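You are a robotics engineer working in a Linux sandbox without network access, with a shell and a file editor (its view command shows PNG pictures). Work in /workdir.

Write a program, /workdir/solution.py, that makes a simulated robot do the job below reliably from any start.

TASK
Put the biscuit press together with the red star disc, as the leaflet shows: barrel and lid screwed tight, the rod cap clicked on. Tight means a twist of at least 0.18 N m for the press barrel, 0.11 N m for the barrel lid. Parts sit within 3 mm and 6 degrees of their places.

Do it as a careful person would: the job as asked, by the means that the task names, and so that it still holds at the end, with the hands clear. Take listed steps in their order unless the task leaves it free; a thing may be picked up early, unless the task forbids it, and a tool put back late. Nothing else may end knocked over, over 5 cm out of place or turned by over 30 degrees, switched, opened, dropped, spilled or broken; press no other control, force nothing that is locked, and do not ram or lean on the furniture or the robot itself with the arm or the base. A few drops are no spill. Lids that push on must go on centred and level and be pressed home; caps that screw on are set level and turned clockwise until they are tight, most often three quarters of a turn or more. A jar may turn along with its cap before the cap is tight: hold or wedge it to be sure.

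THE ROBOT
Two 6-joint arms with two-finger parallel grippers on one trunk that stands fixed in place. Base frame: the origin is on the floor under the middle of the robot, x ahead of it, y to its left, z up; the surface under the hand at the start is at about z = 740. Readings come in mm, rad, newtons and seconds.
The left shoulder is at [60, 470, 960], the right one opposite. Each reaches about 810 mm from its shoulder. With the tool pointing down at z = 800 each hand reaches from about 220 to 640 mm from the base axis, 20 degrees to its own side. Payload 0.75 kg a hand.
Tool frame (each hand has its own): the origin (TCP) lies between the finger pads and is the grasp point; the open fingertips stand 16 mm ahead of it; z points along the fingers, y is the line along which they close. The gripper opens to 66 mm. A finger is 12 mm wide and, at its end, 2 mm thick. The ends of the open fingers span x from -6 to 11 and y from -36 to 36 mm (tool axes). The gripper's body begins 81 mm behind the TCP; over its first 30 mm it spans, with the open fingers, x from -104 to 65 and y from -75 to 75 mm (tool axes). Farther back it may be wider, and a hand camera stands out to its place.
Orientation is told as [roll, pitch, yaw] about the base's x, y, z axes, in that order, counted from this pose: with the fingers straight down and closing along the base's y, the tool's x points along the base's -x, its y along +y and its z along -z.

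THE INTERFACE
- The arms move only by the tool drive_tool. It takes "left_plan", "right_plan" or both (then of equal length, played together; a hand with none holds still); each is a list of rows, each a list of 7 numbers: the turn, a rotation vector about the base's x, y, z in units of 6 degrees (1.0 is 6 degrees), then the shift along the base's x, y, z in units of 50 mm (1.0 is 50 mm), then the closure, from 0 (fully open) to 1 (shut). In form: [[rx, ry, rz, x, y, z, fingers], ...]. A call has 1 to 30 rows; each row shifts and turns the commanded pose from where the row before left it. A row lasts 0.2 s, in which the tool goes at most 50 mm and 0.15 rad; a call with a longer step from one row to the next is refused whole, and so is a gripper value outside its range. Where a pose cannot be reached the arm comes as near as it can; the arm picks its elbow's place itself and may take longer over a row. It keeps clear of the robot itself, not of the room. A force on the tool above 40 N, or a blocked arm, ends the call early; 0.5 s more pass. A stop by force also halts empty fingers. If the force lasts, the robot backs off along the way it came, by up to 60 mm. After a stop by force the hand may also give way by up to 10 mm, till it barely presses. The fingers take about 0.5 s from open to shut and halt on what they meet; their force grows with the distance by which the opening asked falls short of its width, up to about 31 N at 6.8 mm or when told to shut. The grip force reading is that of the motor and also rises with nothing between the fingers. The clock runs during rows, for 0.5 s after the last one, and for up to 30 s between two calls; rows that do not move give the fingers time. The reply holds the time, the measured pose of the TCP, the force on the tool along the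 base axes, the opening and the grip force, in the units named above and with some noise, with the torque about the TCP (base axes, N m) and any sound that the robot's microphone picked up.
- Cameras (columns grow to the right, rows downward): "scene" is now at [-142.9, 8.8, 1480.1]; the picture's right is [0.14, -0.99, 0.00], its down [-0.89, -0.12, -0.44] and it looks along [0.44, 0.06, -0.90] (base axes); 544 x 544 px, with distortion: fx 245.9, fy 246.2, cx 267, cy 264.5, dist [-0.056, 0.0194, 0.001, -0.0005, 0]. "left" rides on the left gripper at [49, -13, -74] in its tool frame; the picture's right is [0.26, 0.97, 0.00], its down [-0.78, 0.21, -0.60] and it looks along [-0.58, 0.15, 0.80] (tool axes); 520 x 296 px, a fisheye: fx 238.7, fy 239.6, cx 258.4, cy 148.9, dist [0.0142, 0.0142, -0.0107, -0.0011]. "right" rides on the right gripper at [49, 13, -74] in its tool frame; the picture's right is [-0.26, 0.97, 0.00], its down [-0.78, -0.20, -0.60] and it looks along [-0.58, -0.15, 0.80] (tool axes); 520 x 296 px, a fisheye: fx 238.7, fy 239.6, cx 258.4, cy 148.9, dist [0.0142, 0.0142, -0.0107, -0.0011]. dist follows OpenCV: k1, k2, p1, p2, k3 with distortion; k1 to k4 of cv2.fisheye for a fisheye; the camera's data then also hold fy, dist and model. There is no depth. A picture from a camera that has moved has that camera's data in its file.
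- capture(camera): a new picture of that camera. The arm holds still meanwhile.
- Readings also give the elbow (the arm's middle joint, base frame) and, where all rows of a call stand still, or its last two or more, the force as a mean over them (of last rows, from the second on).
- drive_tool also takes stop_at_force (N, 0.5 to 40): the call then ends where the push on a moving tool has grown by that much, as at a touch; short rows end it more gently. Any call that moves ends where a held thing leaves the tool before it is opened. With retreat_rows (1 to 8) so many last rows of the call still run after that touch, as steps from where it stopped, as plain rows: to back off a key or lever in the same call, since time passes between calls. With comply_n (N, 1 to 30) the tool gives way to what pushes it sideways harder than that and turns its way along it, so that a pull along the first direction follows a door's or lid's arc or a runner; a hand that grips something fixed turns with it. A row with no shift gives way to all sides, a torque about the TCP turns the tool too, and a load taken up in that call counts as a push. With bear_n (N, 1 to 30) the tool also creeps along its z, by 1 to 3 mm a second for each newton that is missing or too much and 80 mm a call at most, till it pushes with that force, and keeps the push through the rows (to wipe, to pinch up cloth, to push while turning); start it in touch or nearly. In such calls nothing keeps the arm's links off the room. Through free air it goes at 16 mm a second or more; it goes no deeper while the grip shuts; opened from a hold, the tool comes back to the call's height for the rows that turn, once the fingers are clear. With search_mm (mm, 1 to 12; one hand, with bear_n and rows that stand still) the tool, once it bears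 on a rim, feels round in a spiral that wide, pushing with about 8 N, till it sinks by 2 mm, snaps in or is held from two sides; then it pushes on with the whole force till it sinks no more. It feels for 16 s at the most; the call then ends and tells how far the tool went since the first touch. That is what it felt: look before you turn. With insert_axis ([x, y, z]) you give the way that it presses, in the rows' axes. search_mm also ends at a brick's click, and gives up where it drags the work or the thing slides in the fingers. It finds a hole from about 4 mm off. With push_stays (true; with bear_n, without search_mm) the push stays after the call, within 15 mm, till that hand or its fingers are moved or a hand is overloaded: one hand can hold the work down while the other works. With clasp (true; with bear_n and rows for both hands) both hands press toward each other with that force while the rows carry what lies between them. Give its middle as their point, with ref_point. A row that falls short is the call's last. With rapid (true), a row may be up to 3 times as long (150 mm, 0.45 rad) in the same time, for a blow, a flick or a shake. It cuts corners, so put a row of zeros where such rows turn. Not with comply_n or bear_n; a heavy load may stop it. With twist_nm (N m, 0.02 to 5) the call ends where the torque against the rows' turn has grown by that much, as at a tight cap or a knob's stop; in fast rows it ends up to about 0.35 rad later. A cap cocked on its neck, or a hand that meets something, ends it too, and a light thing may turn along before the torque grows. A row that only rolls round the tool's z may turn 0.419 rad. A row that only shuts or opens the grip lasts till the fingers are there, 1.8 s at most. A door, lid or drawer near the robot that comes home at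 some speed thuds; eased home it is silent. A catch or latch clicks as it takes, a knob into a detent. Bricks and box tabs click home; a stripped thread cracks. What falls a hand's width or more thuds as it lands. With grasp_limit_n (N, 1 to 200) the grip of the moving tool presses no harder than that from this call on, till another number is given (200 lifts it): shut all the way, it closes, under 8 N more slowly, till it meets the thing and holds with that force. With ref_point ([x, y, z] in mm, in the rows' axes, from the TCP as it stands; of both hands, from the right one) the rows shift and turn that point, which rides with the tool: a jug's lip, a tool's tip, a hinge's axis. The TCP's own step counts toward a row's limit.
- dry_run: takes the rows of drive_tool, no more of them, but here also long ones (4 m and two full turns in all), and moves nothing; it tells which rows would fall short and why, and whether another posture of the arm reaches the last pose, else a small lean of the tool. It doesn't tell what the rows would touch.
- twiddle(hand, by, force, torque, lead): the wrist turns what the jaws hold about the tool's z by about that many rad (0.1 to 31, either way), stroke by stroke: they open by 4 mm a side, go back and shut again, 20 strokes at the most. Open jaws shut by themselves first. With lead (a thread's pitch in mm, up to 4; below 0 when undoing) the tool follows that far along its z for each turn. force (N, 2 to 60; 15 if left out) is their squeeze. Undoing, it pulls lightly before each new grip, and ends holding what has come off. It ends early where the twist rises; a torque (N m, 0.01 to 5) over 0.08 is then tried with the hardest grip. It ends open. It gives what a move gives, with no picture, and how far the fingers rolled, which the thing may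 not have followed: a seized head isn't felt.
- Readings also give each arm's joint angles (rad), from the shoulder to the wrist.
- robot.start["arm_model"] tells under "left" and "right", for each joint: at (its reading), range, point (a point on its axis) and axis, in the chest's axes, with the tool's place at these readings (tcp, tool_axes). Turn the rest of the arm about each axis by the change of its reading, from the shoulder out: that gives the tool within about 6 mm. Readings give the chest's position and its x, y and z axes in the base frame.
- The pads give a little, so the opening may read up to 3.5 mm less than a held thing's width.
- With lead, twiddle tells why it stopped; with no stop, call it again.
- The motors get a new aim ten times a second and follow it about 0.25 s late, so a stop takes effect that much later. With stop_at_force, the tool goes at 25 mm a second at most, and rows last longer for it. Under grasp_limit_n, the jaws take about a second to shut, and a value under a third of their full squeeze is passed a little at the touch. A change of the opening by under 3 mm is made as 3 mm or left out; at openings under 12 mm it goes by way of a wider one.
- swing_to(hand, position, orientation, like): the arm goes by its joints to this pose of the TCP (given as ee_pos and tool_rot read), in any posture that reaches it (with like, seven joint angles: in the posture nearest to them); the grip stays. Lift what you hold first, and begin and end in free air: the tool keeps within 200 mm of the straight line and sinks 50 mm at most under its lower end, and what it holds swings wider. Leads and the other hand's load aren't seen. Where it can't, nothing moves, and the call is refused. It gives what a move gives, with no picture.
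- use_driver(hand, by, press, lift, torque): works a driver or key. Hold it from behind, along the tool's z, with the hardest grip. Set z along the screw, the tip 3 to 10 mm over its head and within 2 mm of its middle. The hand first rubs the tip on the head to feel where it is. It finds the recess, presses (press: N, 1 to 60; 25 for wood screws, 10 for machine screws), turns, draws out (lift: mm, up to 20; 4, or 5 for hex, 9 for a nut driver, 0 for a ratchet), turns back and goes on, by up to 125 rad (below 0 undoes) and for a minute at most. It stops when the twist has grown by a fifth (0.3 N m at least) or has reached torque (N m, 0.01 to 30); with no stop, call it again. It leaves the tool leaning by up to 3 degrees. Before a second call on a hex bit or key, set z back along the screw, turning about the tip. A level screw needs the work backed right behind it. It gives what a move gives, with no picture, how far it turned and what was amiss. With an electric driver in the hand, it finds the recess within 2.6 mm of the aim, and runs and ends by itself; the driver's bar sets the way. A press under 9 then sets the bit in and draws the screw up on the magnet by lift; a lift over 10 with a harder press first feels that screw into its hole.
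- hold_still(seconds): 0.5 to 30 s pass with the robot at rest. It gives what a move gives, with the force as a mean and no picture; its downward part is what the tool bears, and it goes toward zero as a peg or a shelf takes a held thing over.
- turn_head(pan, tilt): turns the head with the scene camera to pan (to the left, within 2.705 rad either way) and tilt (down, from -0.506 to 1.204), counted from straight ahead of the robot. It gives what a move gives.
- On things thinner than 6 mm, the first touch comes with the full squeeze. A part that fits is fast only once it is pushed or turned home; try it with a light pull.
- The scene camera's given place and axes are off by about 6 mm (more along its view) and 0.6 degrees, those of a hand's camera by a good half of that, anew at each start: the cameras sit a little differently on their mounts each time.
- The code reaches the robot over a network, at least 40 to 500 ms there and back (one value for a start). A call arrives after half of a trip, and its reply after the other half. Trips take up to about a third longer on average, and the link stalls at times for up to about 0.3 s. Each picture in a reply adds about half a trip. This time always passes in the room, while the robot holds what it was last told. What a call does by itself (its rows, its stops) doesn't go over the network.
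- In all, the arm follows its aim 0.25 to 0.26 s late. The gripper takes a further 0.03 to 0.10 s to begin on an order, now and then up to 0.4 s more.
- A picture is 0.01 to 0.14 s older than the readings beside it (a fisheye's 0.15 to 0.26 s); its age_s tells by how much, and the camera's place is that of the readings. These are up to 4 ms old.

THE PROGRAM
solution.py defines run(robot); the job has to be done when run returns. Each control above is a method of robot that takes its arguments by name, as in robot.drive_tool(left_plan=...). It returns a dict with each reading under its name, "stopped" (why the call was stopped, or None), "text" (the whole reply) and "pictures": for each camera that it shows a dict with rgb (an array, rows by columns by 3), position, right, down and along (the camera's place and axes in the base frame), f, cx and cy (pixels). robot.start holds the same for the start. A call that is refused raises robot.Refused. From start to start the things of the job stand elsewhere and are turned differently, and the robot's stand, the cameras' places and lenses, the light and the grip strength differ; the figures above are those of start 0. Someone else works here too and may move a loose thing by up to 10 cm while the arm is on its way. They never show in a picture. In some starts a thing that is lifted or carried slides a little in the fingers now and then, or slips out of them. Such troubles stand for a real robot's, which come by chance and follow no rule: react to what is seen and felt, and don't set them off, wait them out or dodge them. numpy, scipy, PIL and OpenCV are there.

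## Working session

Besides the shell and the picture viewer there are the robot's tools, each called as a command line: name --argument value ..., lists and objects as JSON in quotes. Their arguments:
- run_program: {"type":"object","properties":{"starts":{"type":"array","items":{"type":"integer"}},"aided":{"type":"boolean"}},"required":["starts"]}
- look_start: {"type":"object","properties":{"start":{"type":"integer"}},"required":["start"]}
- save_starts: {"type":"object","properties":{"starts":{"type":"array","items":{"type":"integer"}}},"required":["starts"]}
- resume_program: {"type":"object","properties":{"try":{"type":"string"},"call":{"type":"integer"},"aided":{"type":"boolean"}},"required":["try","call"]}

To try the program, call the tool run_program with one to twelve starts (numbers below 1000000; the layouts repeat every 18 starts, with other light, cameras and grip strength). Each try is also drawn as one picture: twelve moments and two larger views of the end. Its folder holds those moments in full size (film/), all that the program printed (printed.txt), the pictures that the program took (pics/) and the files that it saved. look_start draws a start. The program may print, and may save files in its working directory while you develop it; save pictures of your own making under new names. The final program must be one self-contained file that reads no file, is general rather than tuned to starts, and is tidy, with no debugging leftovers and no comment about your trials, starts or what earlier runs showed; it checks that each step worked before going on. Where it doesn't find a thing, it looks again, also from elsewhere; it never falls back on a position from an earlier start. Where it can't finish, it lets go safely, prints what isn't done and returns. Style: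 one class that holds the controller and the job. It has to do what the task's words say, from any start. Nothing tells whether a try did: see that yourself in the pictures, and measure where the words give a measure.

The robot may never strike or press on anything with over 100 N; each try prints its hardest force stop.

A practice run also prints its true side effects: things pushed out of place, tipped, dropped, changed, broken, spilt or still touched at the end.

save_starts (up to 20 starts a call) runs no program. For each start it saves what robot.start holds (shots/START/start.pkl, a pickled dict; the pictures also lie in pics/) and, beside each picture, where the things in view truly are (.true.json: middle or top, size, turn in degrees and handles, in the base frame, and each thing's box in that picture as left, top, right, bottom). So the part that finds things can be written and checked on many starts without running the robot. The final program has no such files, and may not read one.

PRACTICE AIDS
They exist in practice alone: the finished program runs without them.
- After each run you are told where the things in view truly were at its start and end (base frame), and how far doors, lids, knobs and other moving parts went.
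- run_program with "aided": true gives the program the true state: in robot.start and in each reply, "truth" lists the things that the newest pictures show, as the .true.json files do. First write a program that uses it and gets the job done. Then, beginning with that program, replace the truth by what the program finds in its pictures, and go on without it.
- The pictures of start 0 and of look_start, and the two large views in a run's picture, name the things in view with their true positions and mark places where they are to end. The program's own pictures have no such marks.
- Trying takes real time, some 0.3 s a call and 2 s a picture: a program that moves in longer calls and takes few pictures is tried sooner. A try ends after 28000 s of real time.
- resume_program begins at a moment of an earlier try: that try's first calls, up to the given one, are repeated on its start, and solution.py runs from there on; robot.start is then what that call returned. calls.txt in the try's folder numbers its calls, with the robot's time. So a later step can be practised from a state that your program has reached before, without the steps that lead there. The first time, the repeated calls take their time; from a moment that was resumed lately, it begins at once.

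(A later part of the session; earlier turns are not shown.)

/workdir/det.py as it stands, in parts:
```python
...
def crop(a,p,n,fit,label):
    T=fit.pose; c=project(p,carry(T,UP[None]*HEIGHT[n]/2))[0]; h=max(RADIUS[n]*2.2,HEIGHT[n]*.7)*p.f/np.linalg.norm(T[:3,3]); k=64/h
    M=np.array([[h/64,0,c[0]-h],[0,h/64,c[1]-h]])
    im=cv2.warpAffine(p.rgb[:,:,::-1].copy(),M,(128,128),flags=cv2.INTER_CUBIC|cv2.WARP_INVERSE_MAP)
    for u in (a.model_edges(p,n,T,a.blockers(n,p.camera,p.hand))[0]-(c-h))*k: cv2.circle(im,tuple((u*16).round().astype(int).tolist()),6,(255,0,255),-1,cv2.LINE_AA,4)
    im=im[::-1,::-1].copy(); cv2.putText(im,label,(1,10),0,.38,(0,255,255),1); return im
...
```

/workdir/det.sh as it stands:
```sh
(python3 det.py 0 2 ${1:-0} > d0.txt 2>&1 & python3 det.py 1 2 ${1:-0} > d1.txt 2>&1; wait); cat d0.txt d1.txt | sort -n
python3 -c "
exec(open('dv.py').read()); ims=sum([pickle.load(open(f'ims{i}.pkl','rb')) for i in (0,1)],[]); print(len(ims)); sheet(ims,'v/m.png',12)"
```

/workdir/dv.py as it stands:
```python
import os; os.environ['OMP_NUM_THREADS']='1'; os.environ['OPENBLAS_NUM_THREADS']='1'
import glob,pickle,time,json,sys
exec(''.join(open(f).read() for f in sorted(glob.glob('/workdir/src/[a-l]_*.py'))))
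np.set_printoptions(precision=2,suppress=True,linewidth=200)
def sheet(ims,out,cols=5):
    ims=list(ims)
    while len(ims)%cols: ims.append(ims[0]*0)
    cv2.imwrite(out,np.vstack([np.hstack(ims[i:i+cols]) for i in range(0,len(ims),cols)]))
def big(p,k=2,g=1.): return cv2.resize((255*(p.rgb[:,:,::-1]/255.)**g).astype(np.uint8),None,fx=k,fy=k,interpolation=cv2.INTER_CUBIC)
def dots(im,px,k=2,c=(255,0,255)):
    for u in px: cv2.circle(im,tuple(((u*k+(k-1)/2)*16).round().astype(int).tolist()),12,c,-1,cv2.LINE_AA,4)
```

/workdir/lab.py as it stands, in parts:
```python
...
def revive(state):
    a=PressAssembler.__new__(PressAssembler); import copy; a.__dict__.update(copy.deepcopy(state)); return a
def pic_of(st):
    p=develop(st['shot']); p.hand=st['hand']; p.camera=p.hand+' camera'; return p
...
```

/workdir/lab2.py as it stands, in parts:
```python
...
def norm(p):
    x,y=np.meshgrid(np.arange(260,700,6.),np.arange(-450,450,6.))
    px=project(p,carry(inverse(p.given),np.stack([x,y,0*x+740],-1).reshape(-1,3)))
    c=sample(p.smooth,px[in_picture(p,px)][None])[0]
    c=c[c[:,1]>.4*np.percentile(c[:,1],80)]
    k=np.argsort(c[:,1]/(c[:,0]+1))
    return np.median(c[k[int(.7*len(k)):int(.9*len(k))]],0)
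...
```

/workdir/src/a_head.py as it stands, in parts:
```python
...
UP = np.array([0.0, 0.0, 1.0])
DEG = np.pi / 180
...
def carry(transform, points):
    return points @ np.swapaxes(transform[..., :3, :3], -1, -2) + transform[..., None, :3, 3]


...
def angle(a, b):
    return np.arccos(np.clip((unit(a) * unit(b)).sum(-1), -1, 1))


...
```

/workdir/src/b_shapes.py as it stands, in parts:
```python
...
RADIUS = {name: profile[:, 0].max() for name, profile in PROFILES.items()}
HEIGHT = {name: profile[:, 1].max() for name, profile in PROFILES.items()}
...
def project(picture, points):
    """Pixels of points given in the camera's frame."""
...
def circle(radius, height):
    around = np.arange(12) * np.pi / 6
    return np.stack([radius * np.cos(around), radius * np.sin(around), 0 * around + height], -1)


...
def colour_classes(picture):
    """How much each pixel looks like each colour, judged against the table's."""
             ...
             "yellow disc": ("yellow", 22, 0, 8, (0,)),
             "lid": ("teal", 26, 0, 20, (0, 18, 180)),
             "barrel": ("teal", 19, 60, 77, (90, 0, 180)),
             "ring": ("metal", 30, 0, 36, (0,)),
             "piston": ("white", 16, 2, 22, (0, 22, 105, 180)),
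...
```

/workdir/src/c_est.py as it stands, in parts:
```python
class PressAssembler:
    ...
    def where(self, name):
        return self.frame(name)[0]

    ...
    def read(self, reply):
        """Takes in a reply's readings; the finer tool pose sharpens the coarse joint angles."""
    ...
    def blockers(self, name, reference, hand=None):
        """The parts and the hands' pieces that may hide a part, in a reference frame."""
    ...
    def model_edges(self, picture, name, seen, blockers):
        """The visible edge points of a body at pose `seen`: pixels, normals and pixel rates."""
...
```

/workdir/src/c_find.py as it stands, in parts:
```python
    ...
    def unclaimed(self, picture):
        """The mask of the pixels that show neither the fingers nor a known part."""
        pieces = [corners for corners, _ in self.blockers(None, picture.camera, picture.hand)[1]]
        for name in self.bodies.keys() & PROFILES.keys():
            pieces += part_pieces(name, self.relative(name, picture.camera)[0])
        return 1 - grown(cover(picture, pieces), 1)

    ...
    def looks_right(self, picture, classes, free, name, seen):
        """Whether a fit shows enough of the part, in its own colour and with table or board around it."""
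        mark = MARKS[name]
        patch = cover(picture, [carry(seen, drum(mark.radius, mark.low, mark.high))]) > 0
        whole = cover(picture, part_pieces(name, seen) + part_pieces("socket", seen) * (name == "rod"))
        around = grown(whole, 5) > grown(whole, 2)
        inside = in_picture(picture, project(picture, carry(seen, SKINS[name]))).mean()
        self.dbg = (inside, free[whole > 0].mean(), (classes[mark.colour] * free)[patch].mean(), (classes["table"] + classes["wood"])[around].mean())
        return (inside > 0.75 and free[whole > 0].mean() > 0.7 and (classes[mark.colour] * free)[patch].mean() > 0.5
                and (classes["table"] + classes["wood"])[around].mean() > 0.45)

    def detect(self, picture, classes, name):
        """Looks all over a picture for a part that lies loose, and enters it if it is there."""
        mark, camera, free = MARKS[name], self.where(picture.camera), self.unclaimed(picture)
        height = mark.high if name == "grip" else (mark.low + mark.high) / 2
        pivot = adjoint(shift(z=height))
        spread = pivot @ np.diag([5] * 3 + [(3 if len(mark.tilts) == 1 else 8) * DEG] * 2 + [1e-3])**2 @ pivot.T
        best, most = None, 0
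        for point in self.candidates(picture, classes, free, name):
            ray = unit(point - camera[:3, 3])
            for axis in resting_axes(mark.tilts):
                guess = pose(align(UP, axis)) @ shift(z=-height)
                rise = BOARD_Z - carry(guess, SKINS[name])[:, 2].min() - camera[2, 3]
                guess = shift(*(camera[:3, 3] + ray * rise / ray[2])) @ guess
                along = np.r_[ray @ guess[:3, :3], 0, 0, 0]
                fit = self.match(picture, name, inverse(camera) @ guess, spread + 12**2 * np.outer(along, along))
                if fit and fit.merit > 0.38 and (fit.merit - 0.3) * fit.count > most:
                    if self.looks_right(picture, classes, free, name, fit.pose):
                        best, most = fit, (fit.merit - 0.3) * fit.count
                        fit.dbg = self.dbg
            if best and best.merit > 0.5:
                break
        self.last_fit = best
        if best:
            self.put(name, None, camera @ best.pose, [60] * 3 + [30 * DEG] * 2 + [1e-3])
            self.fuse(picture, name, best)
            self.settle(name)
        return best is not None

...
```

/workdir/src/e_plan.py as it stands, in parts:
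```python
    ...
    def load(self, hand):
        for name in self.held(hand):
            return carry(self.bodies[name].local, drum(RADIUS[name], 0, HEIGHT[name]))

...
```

View /workdir/v/m.png

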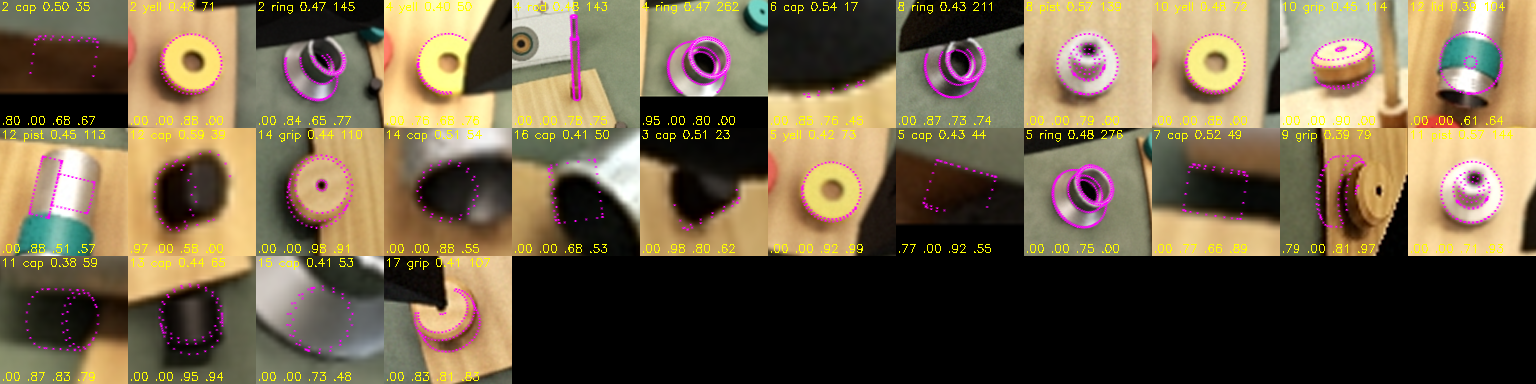

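```bash
cd /workdir; python3 - <<'EOF'
s=open('src/c_find.py').read()
old=s[s.index("        self.dbg = ("):s.index("    def detect")]
s=s.replace(old,'''        own, ground = classes[mark.colour], classes["table"] + classes["wood"]
        self.dbg = (inside, free[whole > 0].mean(), (own * free)[patch].mean(), ground[around].mean(), own[around].mean())
        return (inside > 0.85 and free[whole > 0].mean() > 0.75 and (own * free)[patch].mean() > 0.5
                and ground[around].mean() > 0.45 and (name != "cap" or own[around].mean() < 0.25))

''')
s=s.replace('''                if fit and fit.merit > 0.38 and (fit.merit - 0.3) * fit.count > most:
                    if self.looks_right(picture, classes, free, name, fit.pose):
                        best, most = fit, (fit.merit - 0.3) * fit.count
''','''                evidence = fit.merit * fit.count / (fit.count + 50) if fit and fit.merit > 0.4 else 0
                if evidence > most:
                    if self.looks_right(picture, classes, free, name, fit.pose):
                        best, most = fit, evidence
''').replace("best, most = None, 0","best, most = None, 0.21")
open('src/c_find.py','w').write(s)
s=open('src/b_shapes.py').read()
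a='''             "lid": ("teal", 26, 0, 20, (0, 18, 180)),\n'''; b='''             "barrel": ("teal", 19, 60, 77, (90, 0, 180)),\n'''
s=s.replace(a+b,b+a)
open('src/b_shapes.py','w').write(s)
EOF
cat > dbg.py <<'EOF'
exec(open('lab.py').read().split("if __name__")[0])
ims=[]
for k,i in ((8,2),(8,3),(10,2),(10,3),(12,2),(13,2),(13,3),(14,2),(14,3),(16,2),(16,3),(1,5)):
    d=glob.glob(f'runs/00[89]_start{18+k}')[0]; L=pickle.load(open(d+'/log.pkl','rb')); st=L['states'][i]; p=pic_of(st); a=revive(st['state'])
    cl=colour_classes(p); fits=[]; m=a.match
    def mm(*x):
        f=m(*x)
        if f: fits.append(f)
        return f
    a.match=mm; n='lid' if k==1 else 'barrel'; free=a.unclaimed(p); r=a.detect(p,cl,n); im=big(p,1); im[free==0]//=2; im[free==0]+=40
    if fits:
        f=max(fits,key=lambda f:f.merit); a.looks_right(p,cl,free,n,f.pose); print(k,i,r,len(fits),round(f.merit,2),f.count,np.array(a.dbg))
        dots(im,a.model_edges(p,n,f.pose,([],[]))[0],1)
    ims.append(im[::-1,::-1])
sheet(ims,'v/m.png',3)
EOF
python3 dbg.py
```

```text
8 2 False 16 0.42 136 [1.   0.55 0.11 0.56 0.  ]
8 3 False 32 0.46 200 [1.   0.85 0.33 0.64 0.  ]
10 2 False 16 0.49 220 [1.   1.   0.81 0.39 0.  ]
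10 3 False 32 0.46 112 [1.   0.39 0.67 0.57 0.  ]
12 2 True 16 0.57 277 [1.   1.   0.66 0.97 0.  ]
13 2 False 32 0.45 22 [1.   0.17 0.13 0.38 0.  ]
13 3 False 48 0.36 218 [1.   0.85 0.34 0.74 0.  ]
14 2 False 16 0.45 238 [1.   1.   0.43 1.   0.  ]
14 3 False 48 0.43 209 [1.   0.93 0.38 0.85 0.  ]
16 2 False 16 0.41 246 [1.   1.   0.42 0.69 0.  ]
16 3 False 48 0.41 261 [1.   1.   0.42 0.69 0.  ]
1 5 False 7 0.31 56 [1.   0.82 0.31 0.31 0.05]
```

View /workdir/v/m.png

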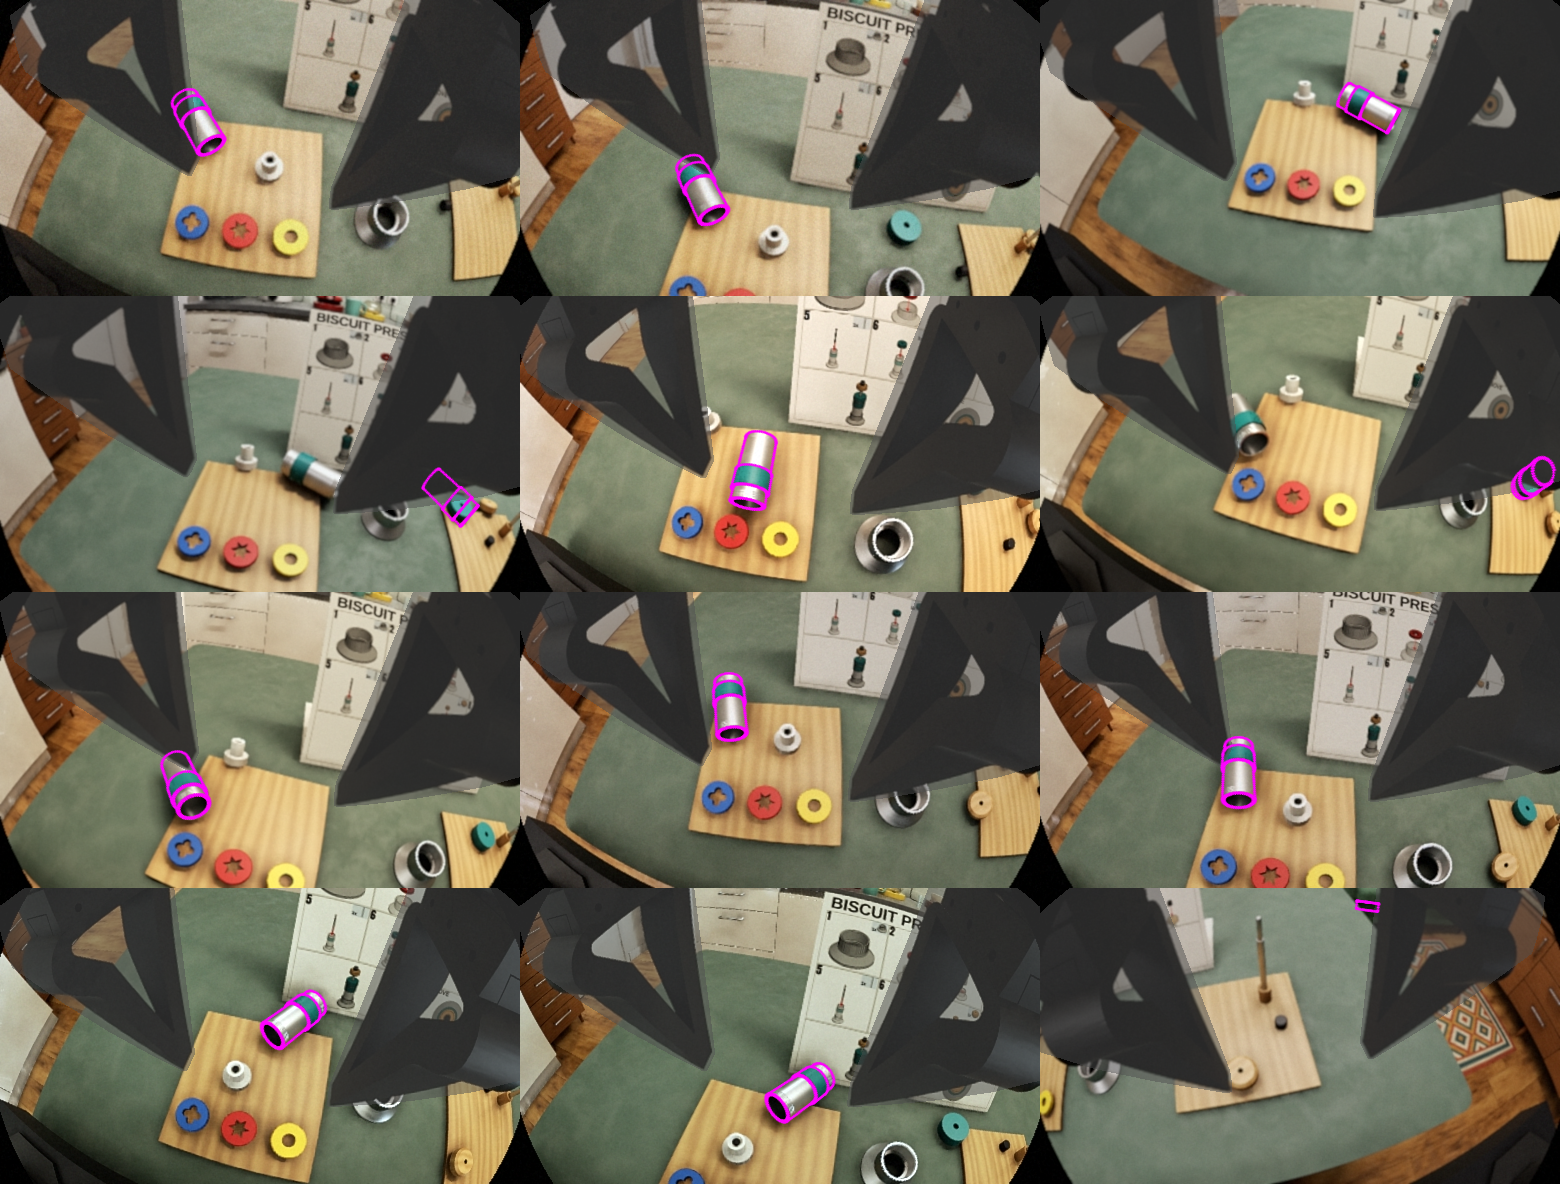

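```bash
cd /workdir; python3 - <<'EOF'
s=open('src/c_find.py').read()
s=s.replace('''        return (inside > 0.85 and free[whole > 0].mean() > 0.75 and (own * free)[patch].mean() > 0.5
                and ground[around].mean() > 0.45 and (name != "cap" or own[around].mean() < 0.25))
''','''        return (inside > 0.85 and free[whole > 0].mean() > 0.75 and ground[around].mean() > 0.33
                and (own * free)[patch].mean() > (0.28 if name == "barrel" else 0.55)
                and (name != "cap" or own[around].mean() < 0.25))
''').replace("fit.merit > 0.4 else","fit.merit > 0.37 else")
open('src/c_find.py','w').write(s)
EOF
bash det.sh 0.46
```

```text
0 | disc2 0.69 17,19!! | blue2 0.75 19,2 | yell2 0.73 16,8 | barr3 0.63 20,0 | lid3 0.70 13,2 | ring MISSING | pist2 0.67 18,-4 | rod MISSING | grip2 0.50 10,3 | cap2 0.70 11,3 12
1 | disc2 0.66 5,2 | blue2 0.73 6,1 | yell2 0.50 4,5 | barr2 0.58 3,3 | lid MISSING | ring3 0.52 5,0 | pist2 0.56 4,-0 | rod5 0.52 13,1 | grip5 0.51 13,5 | cap5 0.63 17,3 13
2 | disc2 0.52 22,3 | blue2 0.65 19,3 | yell3 0.48 9,7 | barr2 0.51 13,2 | lid5 0.75 22,2 | ring3 0.47 9,0 | pist2 0.59 13,-4 | rod5 0.56 20,1 | grip5 0.55 18,1 | cap5 0.59 27,-5 11
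3 | disc2 0.64 11,7 | blue2 0.71 12,1 | yell2 0.77 11,7 | barr3 0.53 9,-1 | lid5 0.73 7,1 | ring5 0.51 8,0 | pist2 0.64 9,1 | rod5 0.59 8,1 | grip MISSING | cap2 0.53 495,58!! 20
4 | disc2 0.58 12,1 | blue2 0.61 9,1 | yell3 0.47 12,8 | barr2 0.43 23,4 | lid3 0.66 18,2 | ring3 0.47 15,0 | pist2 0.51 10,1 | rod5 0.47 24,3 | grip5 0.51 20,1 | cap5 0.55 21,2 11
5 | disc2 0.53 4,3 | blue2 0.67 4,1 | yell2 0.42 9,11!! | barr2 0.50 5,3 | lid5 0.77 9,1 | ring3 0.48 7,0 | pist2 0.54 5,1 | rod5 0.54 10,0 | grip5 0.53 10,2 | cap5 0.65 10,3 12
6 | disc2 0.61 16,6 | blue2 0.67 16,5 | yell2 0.56 19,9 | barr2 0.48 28,5 | lid3 0.79 21,1 | ring2 0.56 19,0 | pist2 0.62 17,2 | rod5 0.61 23,1 | grip5 0.70 22,5 | cap5 0.64 24,3 12
7 | disc2 0.60 6,3 | blue2 0.68 8,4 | yell2 0.74 6,6 | barr2 0.57 8,0 | lid3 0.69 5,-1 | ring5 0.59 4,0 | pist2 0.60 4,13!! | rod5 0.63 9,5 | grip5 0.59 6,0 | cap2 0.52 579,56!! 11
8 | disc2 0.58 12,3 | blue2 0.69 13,3 | yell2 0.67 10,7 | barr3 0.46 12,-4 | lid3 0.66 10,1 | ring2 0.44 10,1 | pist2 0.56 9,23!! | rod MISSING | grip5 0.59 8,5 | cap2 0.53 10,5 14
9 | disc2 0.64 4,7 | blue2 0.63 6,3 | yell2 0.64 2,6 | barr2 0.60 4,-0 | lid5 0.75 3,2 | ring2 0.65 1,0 | pist2 0.66 4,-2 | rod5 0.60 7,5 | grip5 0.63 3,10 | cap5 0.62 5,3 11
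10 | disc2 0.52 4,5 | blue2 0.63 6,1 | yell2 0.48 7,12!! | barr2 0.50 3,-1 | lid5 0.73 8,3 | ring MISSING | pist2 0.53 3,-4 | rod6 0.60 10,0 | grip5 0.46 9,-2 | cap5 0.65 9,2 15
11 | disc2 0.66 9,4 | blue2 0.66 11,6 | yell2 0.69 7,6 | barr2 0.54 11,1 | lid3 0.58 10,2 | ring5 0.53 8,0 | pist2 0.53 9,20!! | rod MISSING | grip5 0.61 13,12!! | cap5 0.49 324,20!! 21
12 | disc2 0.67 18,16!! | blue2 0.77 17,3 | yell2 0.73 13,5 | barr2 0.57 15,1 | lid3 0.78 10,1 | ring2 0.65 11,0 | pist2 0.42 301,95!! | rod5 0.62 6,4 | grip5 0.54 8,5 | cap2 0.59 8,4 12
13 | disc2 0.53 8,8 | blue2 0.67 6,2 | yell2 0.64 9,7 | barrel MISSING | lid5 0.78 16,0 | ring3 0.48 13,0 | pist2 0.68 11,-3 | rod5 0.57 16,0 | grip5 0.55 17,2 | cap5 0.43 16,-73!! 25
14 | disc2 0.58 20,5 | blue2 0.76 18,2 | yell2 0.67 31,13!! | barr2 0.45 22,-1 | lid5 0.68 72,5!! | ring MISSING | pist2 0.59 21,1 | rod5 0.57 61,5!! | grip2 0.45 27,10!! | cap5 0.57 58,3!! 15
15 | disc2 0.67 18,10!! | blue2 0.62 11,2 | yell2 0.55 12,12!! | barr2 0.56 6,-3 | lid3 0.67 13,2 | ring3 0.60 15,0 | pist2 0.62 11,0 | rod5 0.60 19,0 | grip5 0.62 28,10 | cap2 0.45 345,103!! 10
16 | disc2 0.64 14,13!! | blue2 0.75 16,1 | yell2 0.79 12,7 | barr2 0.42 20,-4 | lid3 0.72 20,0 | ring5 0.61 13,0 | pist2 0.63 16,2 | rod5 0.66 16,1 | grip2 0.54 9,1 | cap5 0.67 20,5 9
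17 | disc2 0.52 8,8 | blue2 0.66 9,1 | yell2 0.68 14,11!! | barr2 0.52 9,4 | lid5 0.76 9,2 | ring2 0.53 7,0 | pist2 0.60 10,-3 | rod5 0.56 15,4 | grip5 0.46 257,40!! | cap5 0.67 9,2 13
17
```

View /workdir/v/m.png

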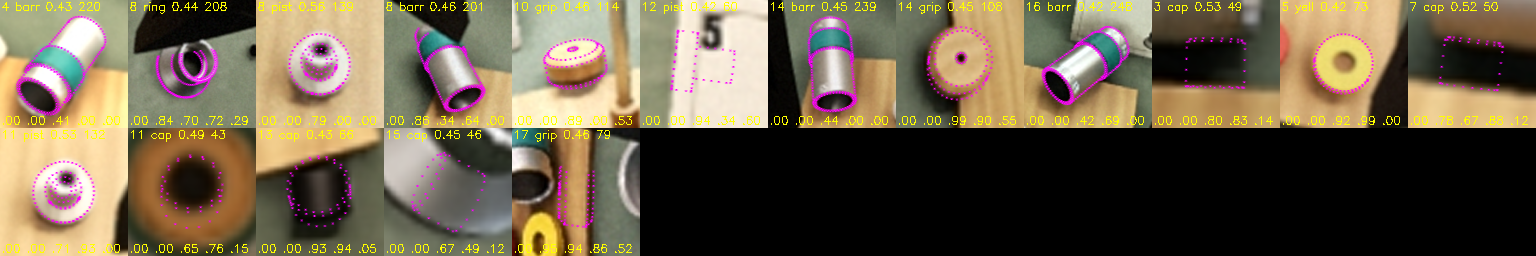

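```bash
cd /workdir; cat >> lab.py <<'EOF'
EOF
python3 - <<'EOF'
s=open('/workdir/lab.py').read()
a,b=s.split("if __name__")
a+='''def crop(a,p,n,T,label='',size=256,zoom=1.6,blk=None):
    c=project(p,carry(T,UP[None]*HEIGHT[n]/2))[0]; h=max(RADIUS[n]*zoom,HEIGHT[n]*.4*zoom)*p.f/np.linalg.norm(carry(T,UP[None]*HEIGHT[n]/2)); k=size/2/h
    M=np.array([[1/k,0,c[0]-h],[0,1/k,c[1]-h]])
    im=cv2.warpAffine(p.rgb[:,:,::-1].copy(),M,(size,size),flags=cv2.INTER_CUBIC|cv2.WARP_INVERSE_MAP)
    if a is not None:
        for u in (a.model_edges(p,n,T,blk or a.blockers(n,p.camera,p.hand))[0]-(c-h))*k: cv2.circle(im,tuple((u*16).round().astype(int).tolist()),10,(255,0,255),-1,cv2.LINE_AA,4)
    im=im[::-1,::-1].copy(); cv2.putText(im,label,(1,10),0,.38,(0,255,255),1); return im
'''
open('/workdir/lab.py','w').write(a+"if __name__"+b)
EOF
cat > dbg.py <<'EOF'
exec(open('lab.py').read().split("if __name__")[0])
ims=[]
for k,i,n in ((8,2,'piston'),(11,2,'piston'),(0,2,'disc'),(12,2,'disc')):
    d=glob.glob(f'runs/00[89]_start{18+k}')[0]; L=pickle.load(open(d+'/log.pkl','rb')); st=L['states'][i]; p=pic_of(st); a=revive(st['state'])
    cl=colour_classes(p); fits=[]; m=a.match
    def mm(*x):
        f=m(*x)
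        if f: fits.append(f)
        return f
    a.match=mm; cam=a.where(p.camera); r=a.detect(p,cl,n)
    fits.sort(key=lambda f:-f.merit*f.count/(f.count+50))
    ims.append(crop(None,p,n,fits[0].pose))
    for f in fits[:5]:
        ims.append(crop(a,p,n,f.pose,f"{f.merit:.2f} {f.score:.2f} {f.count} tilt {angle((cam@f.pose)[:3,2],UP)/DEG:.0f} z{(cam@f.pose)[2,3]:.0f}"))
    print(L['states'][-1]['truth'][n])
sheet(ims,'v/m.png',6)
EOF
python3 dbg.py
```

```text
{'name': 'piston', 'centre': [394.0, 224.0, 767.0], 'size': [40.0, 40.0, 38.0], 'yaw': 64.0, 'tilt': 0, 'foot_top_z': [748.0, 786.0]}
{'name': 'piston', 'centre': [395.0, 195.0, 767.0], 'size': [40.0, 40.0, 38.0], 'yaw': -90.0, 'tilt': 0, 'foot_top_z': [748.0, 786.0]}
{'name': 'red star disc', 'centre': [290.0, 290.0, 760.0], 'size': [46.0, 46.0, 8.0], 'yaw': -90.0, 'tilt': 0, 'foot_top_z': [756.0, 764.0]}
{'name': 'red star disc', 'centre': [300.0, 293.0, 760.0], 'size': [46.0, 46.0, 8.0], 'yaw': -87.0, 'tilt': 0, 'foot_top_z': [756.0, 764.0]}
```

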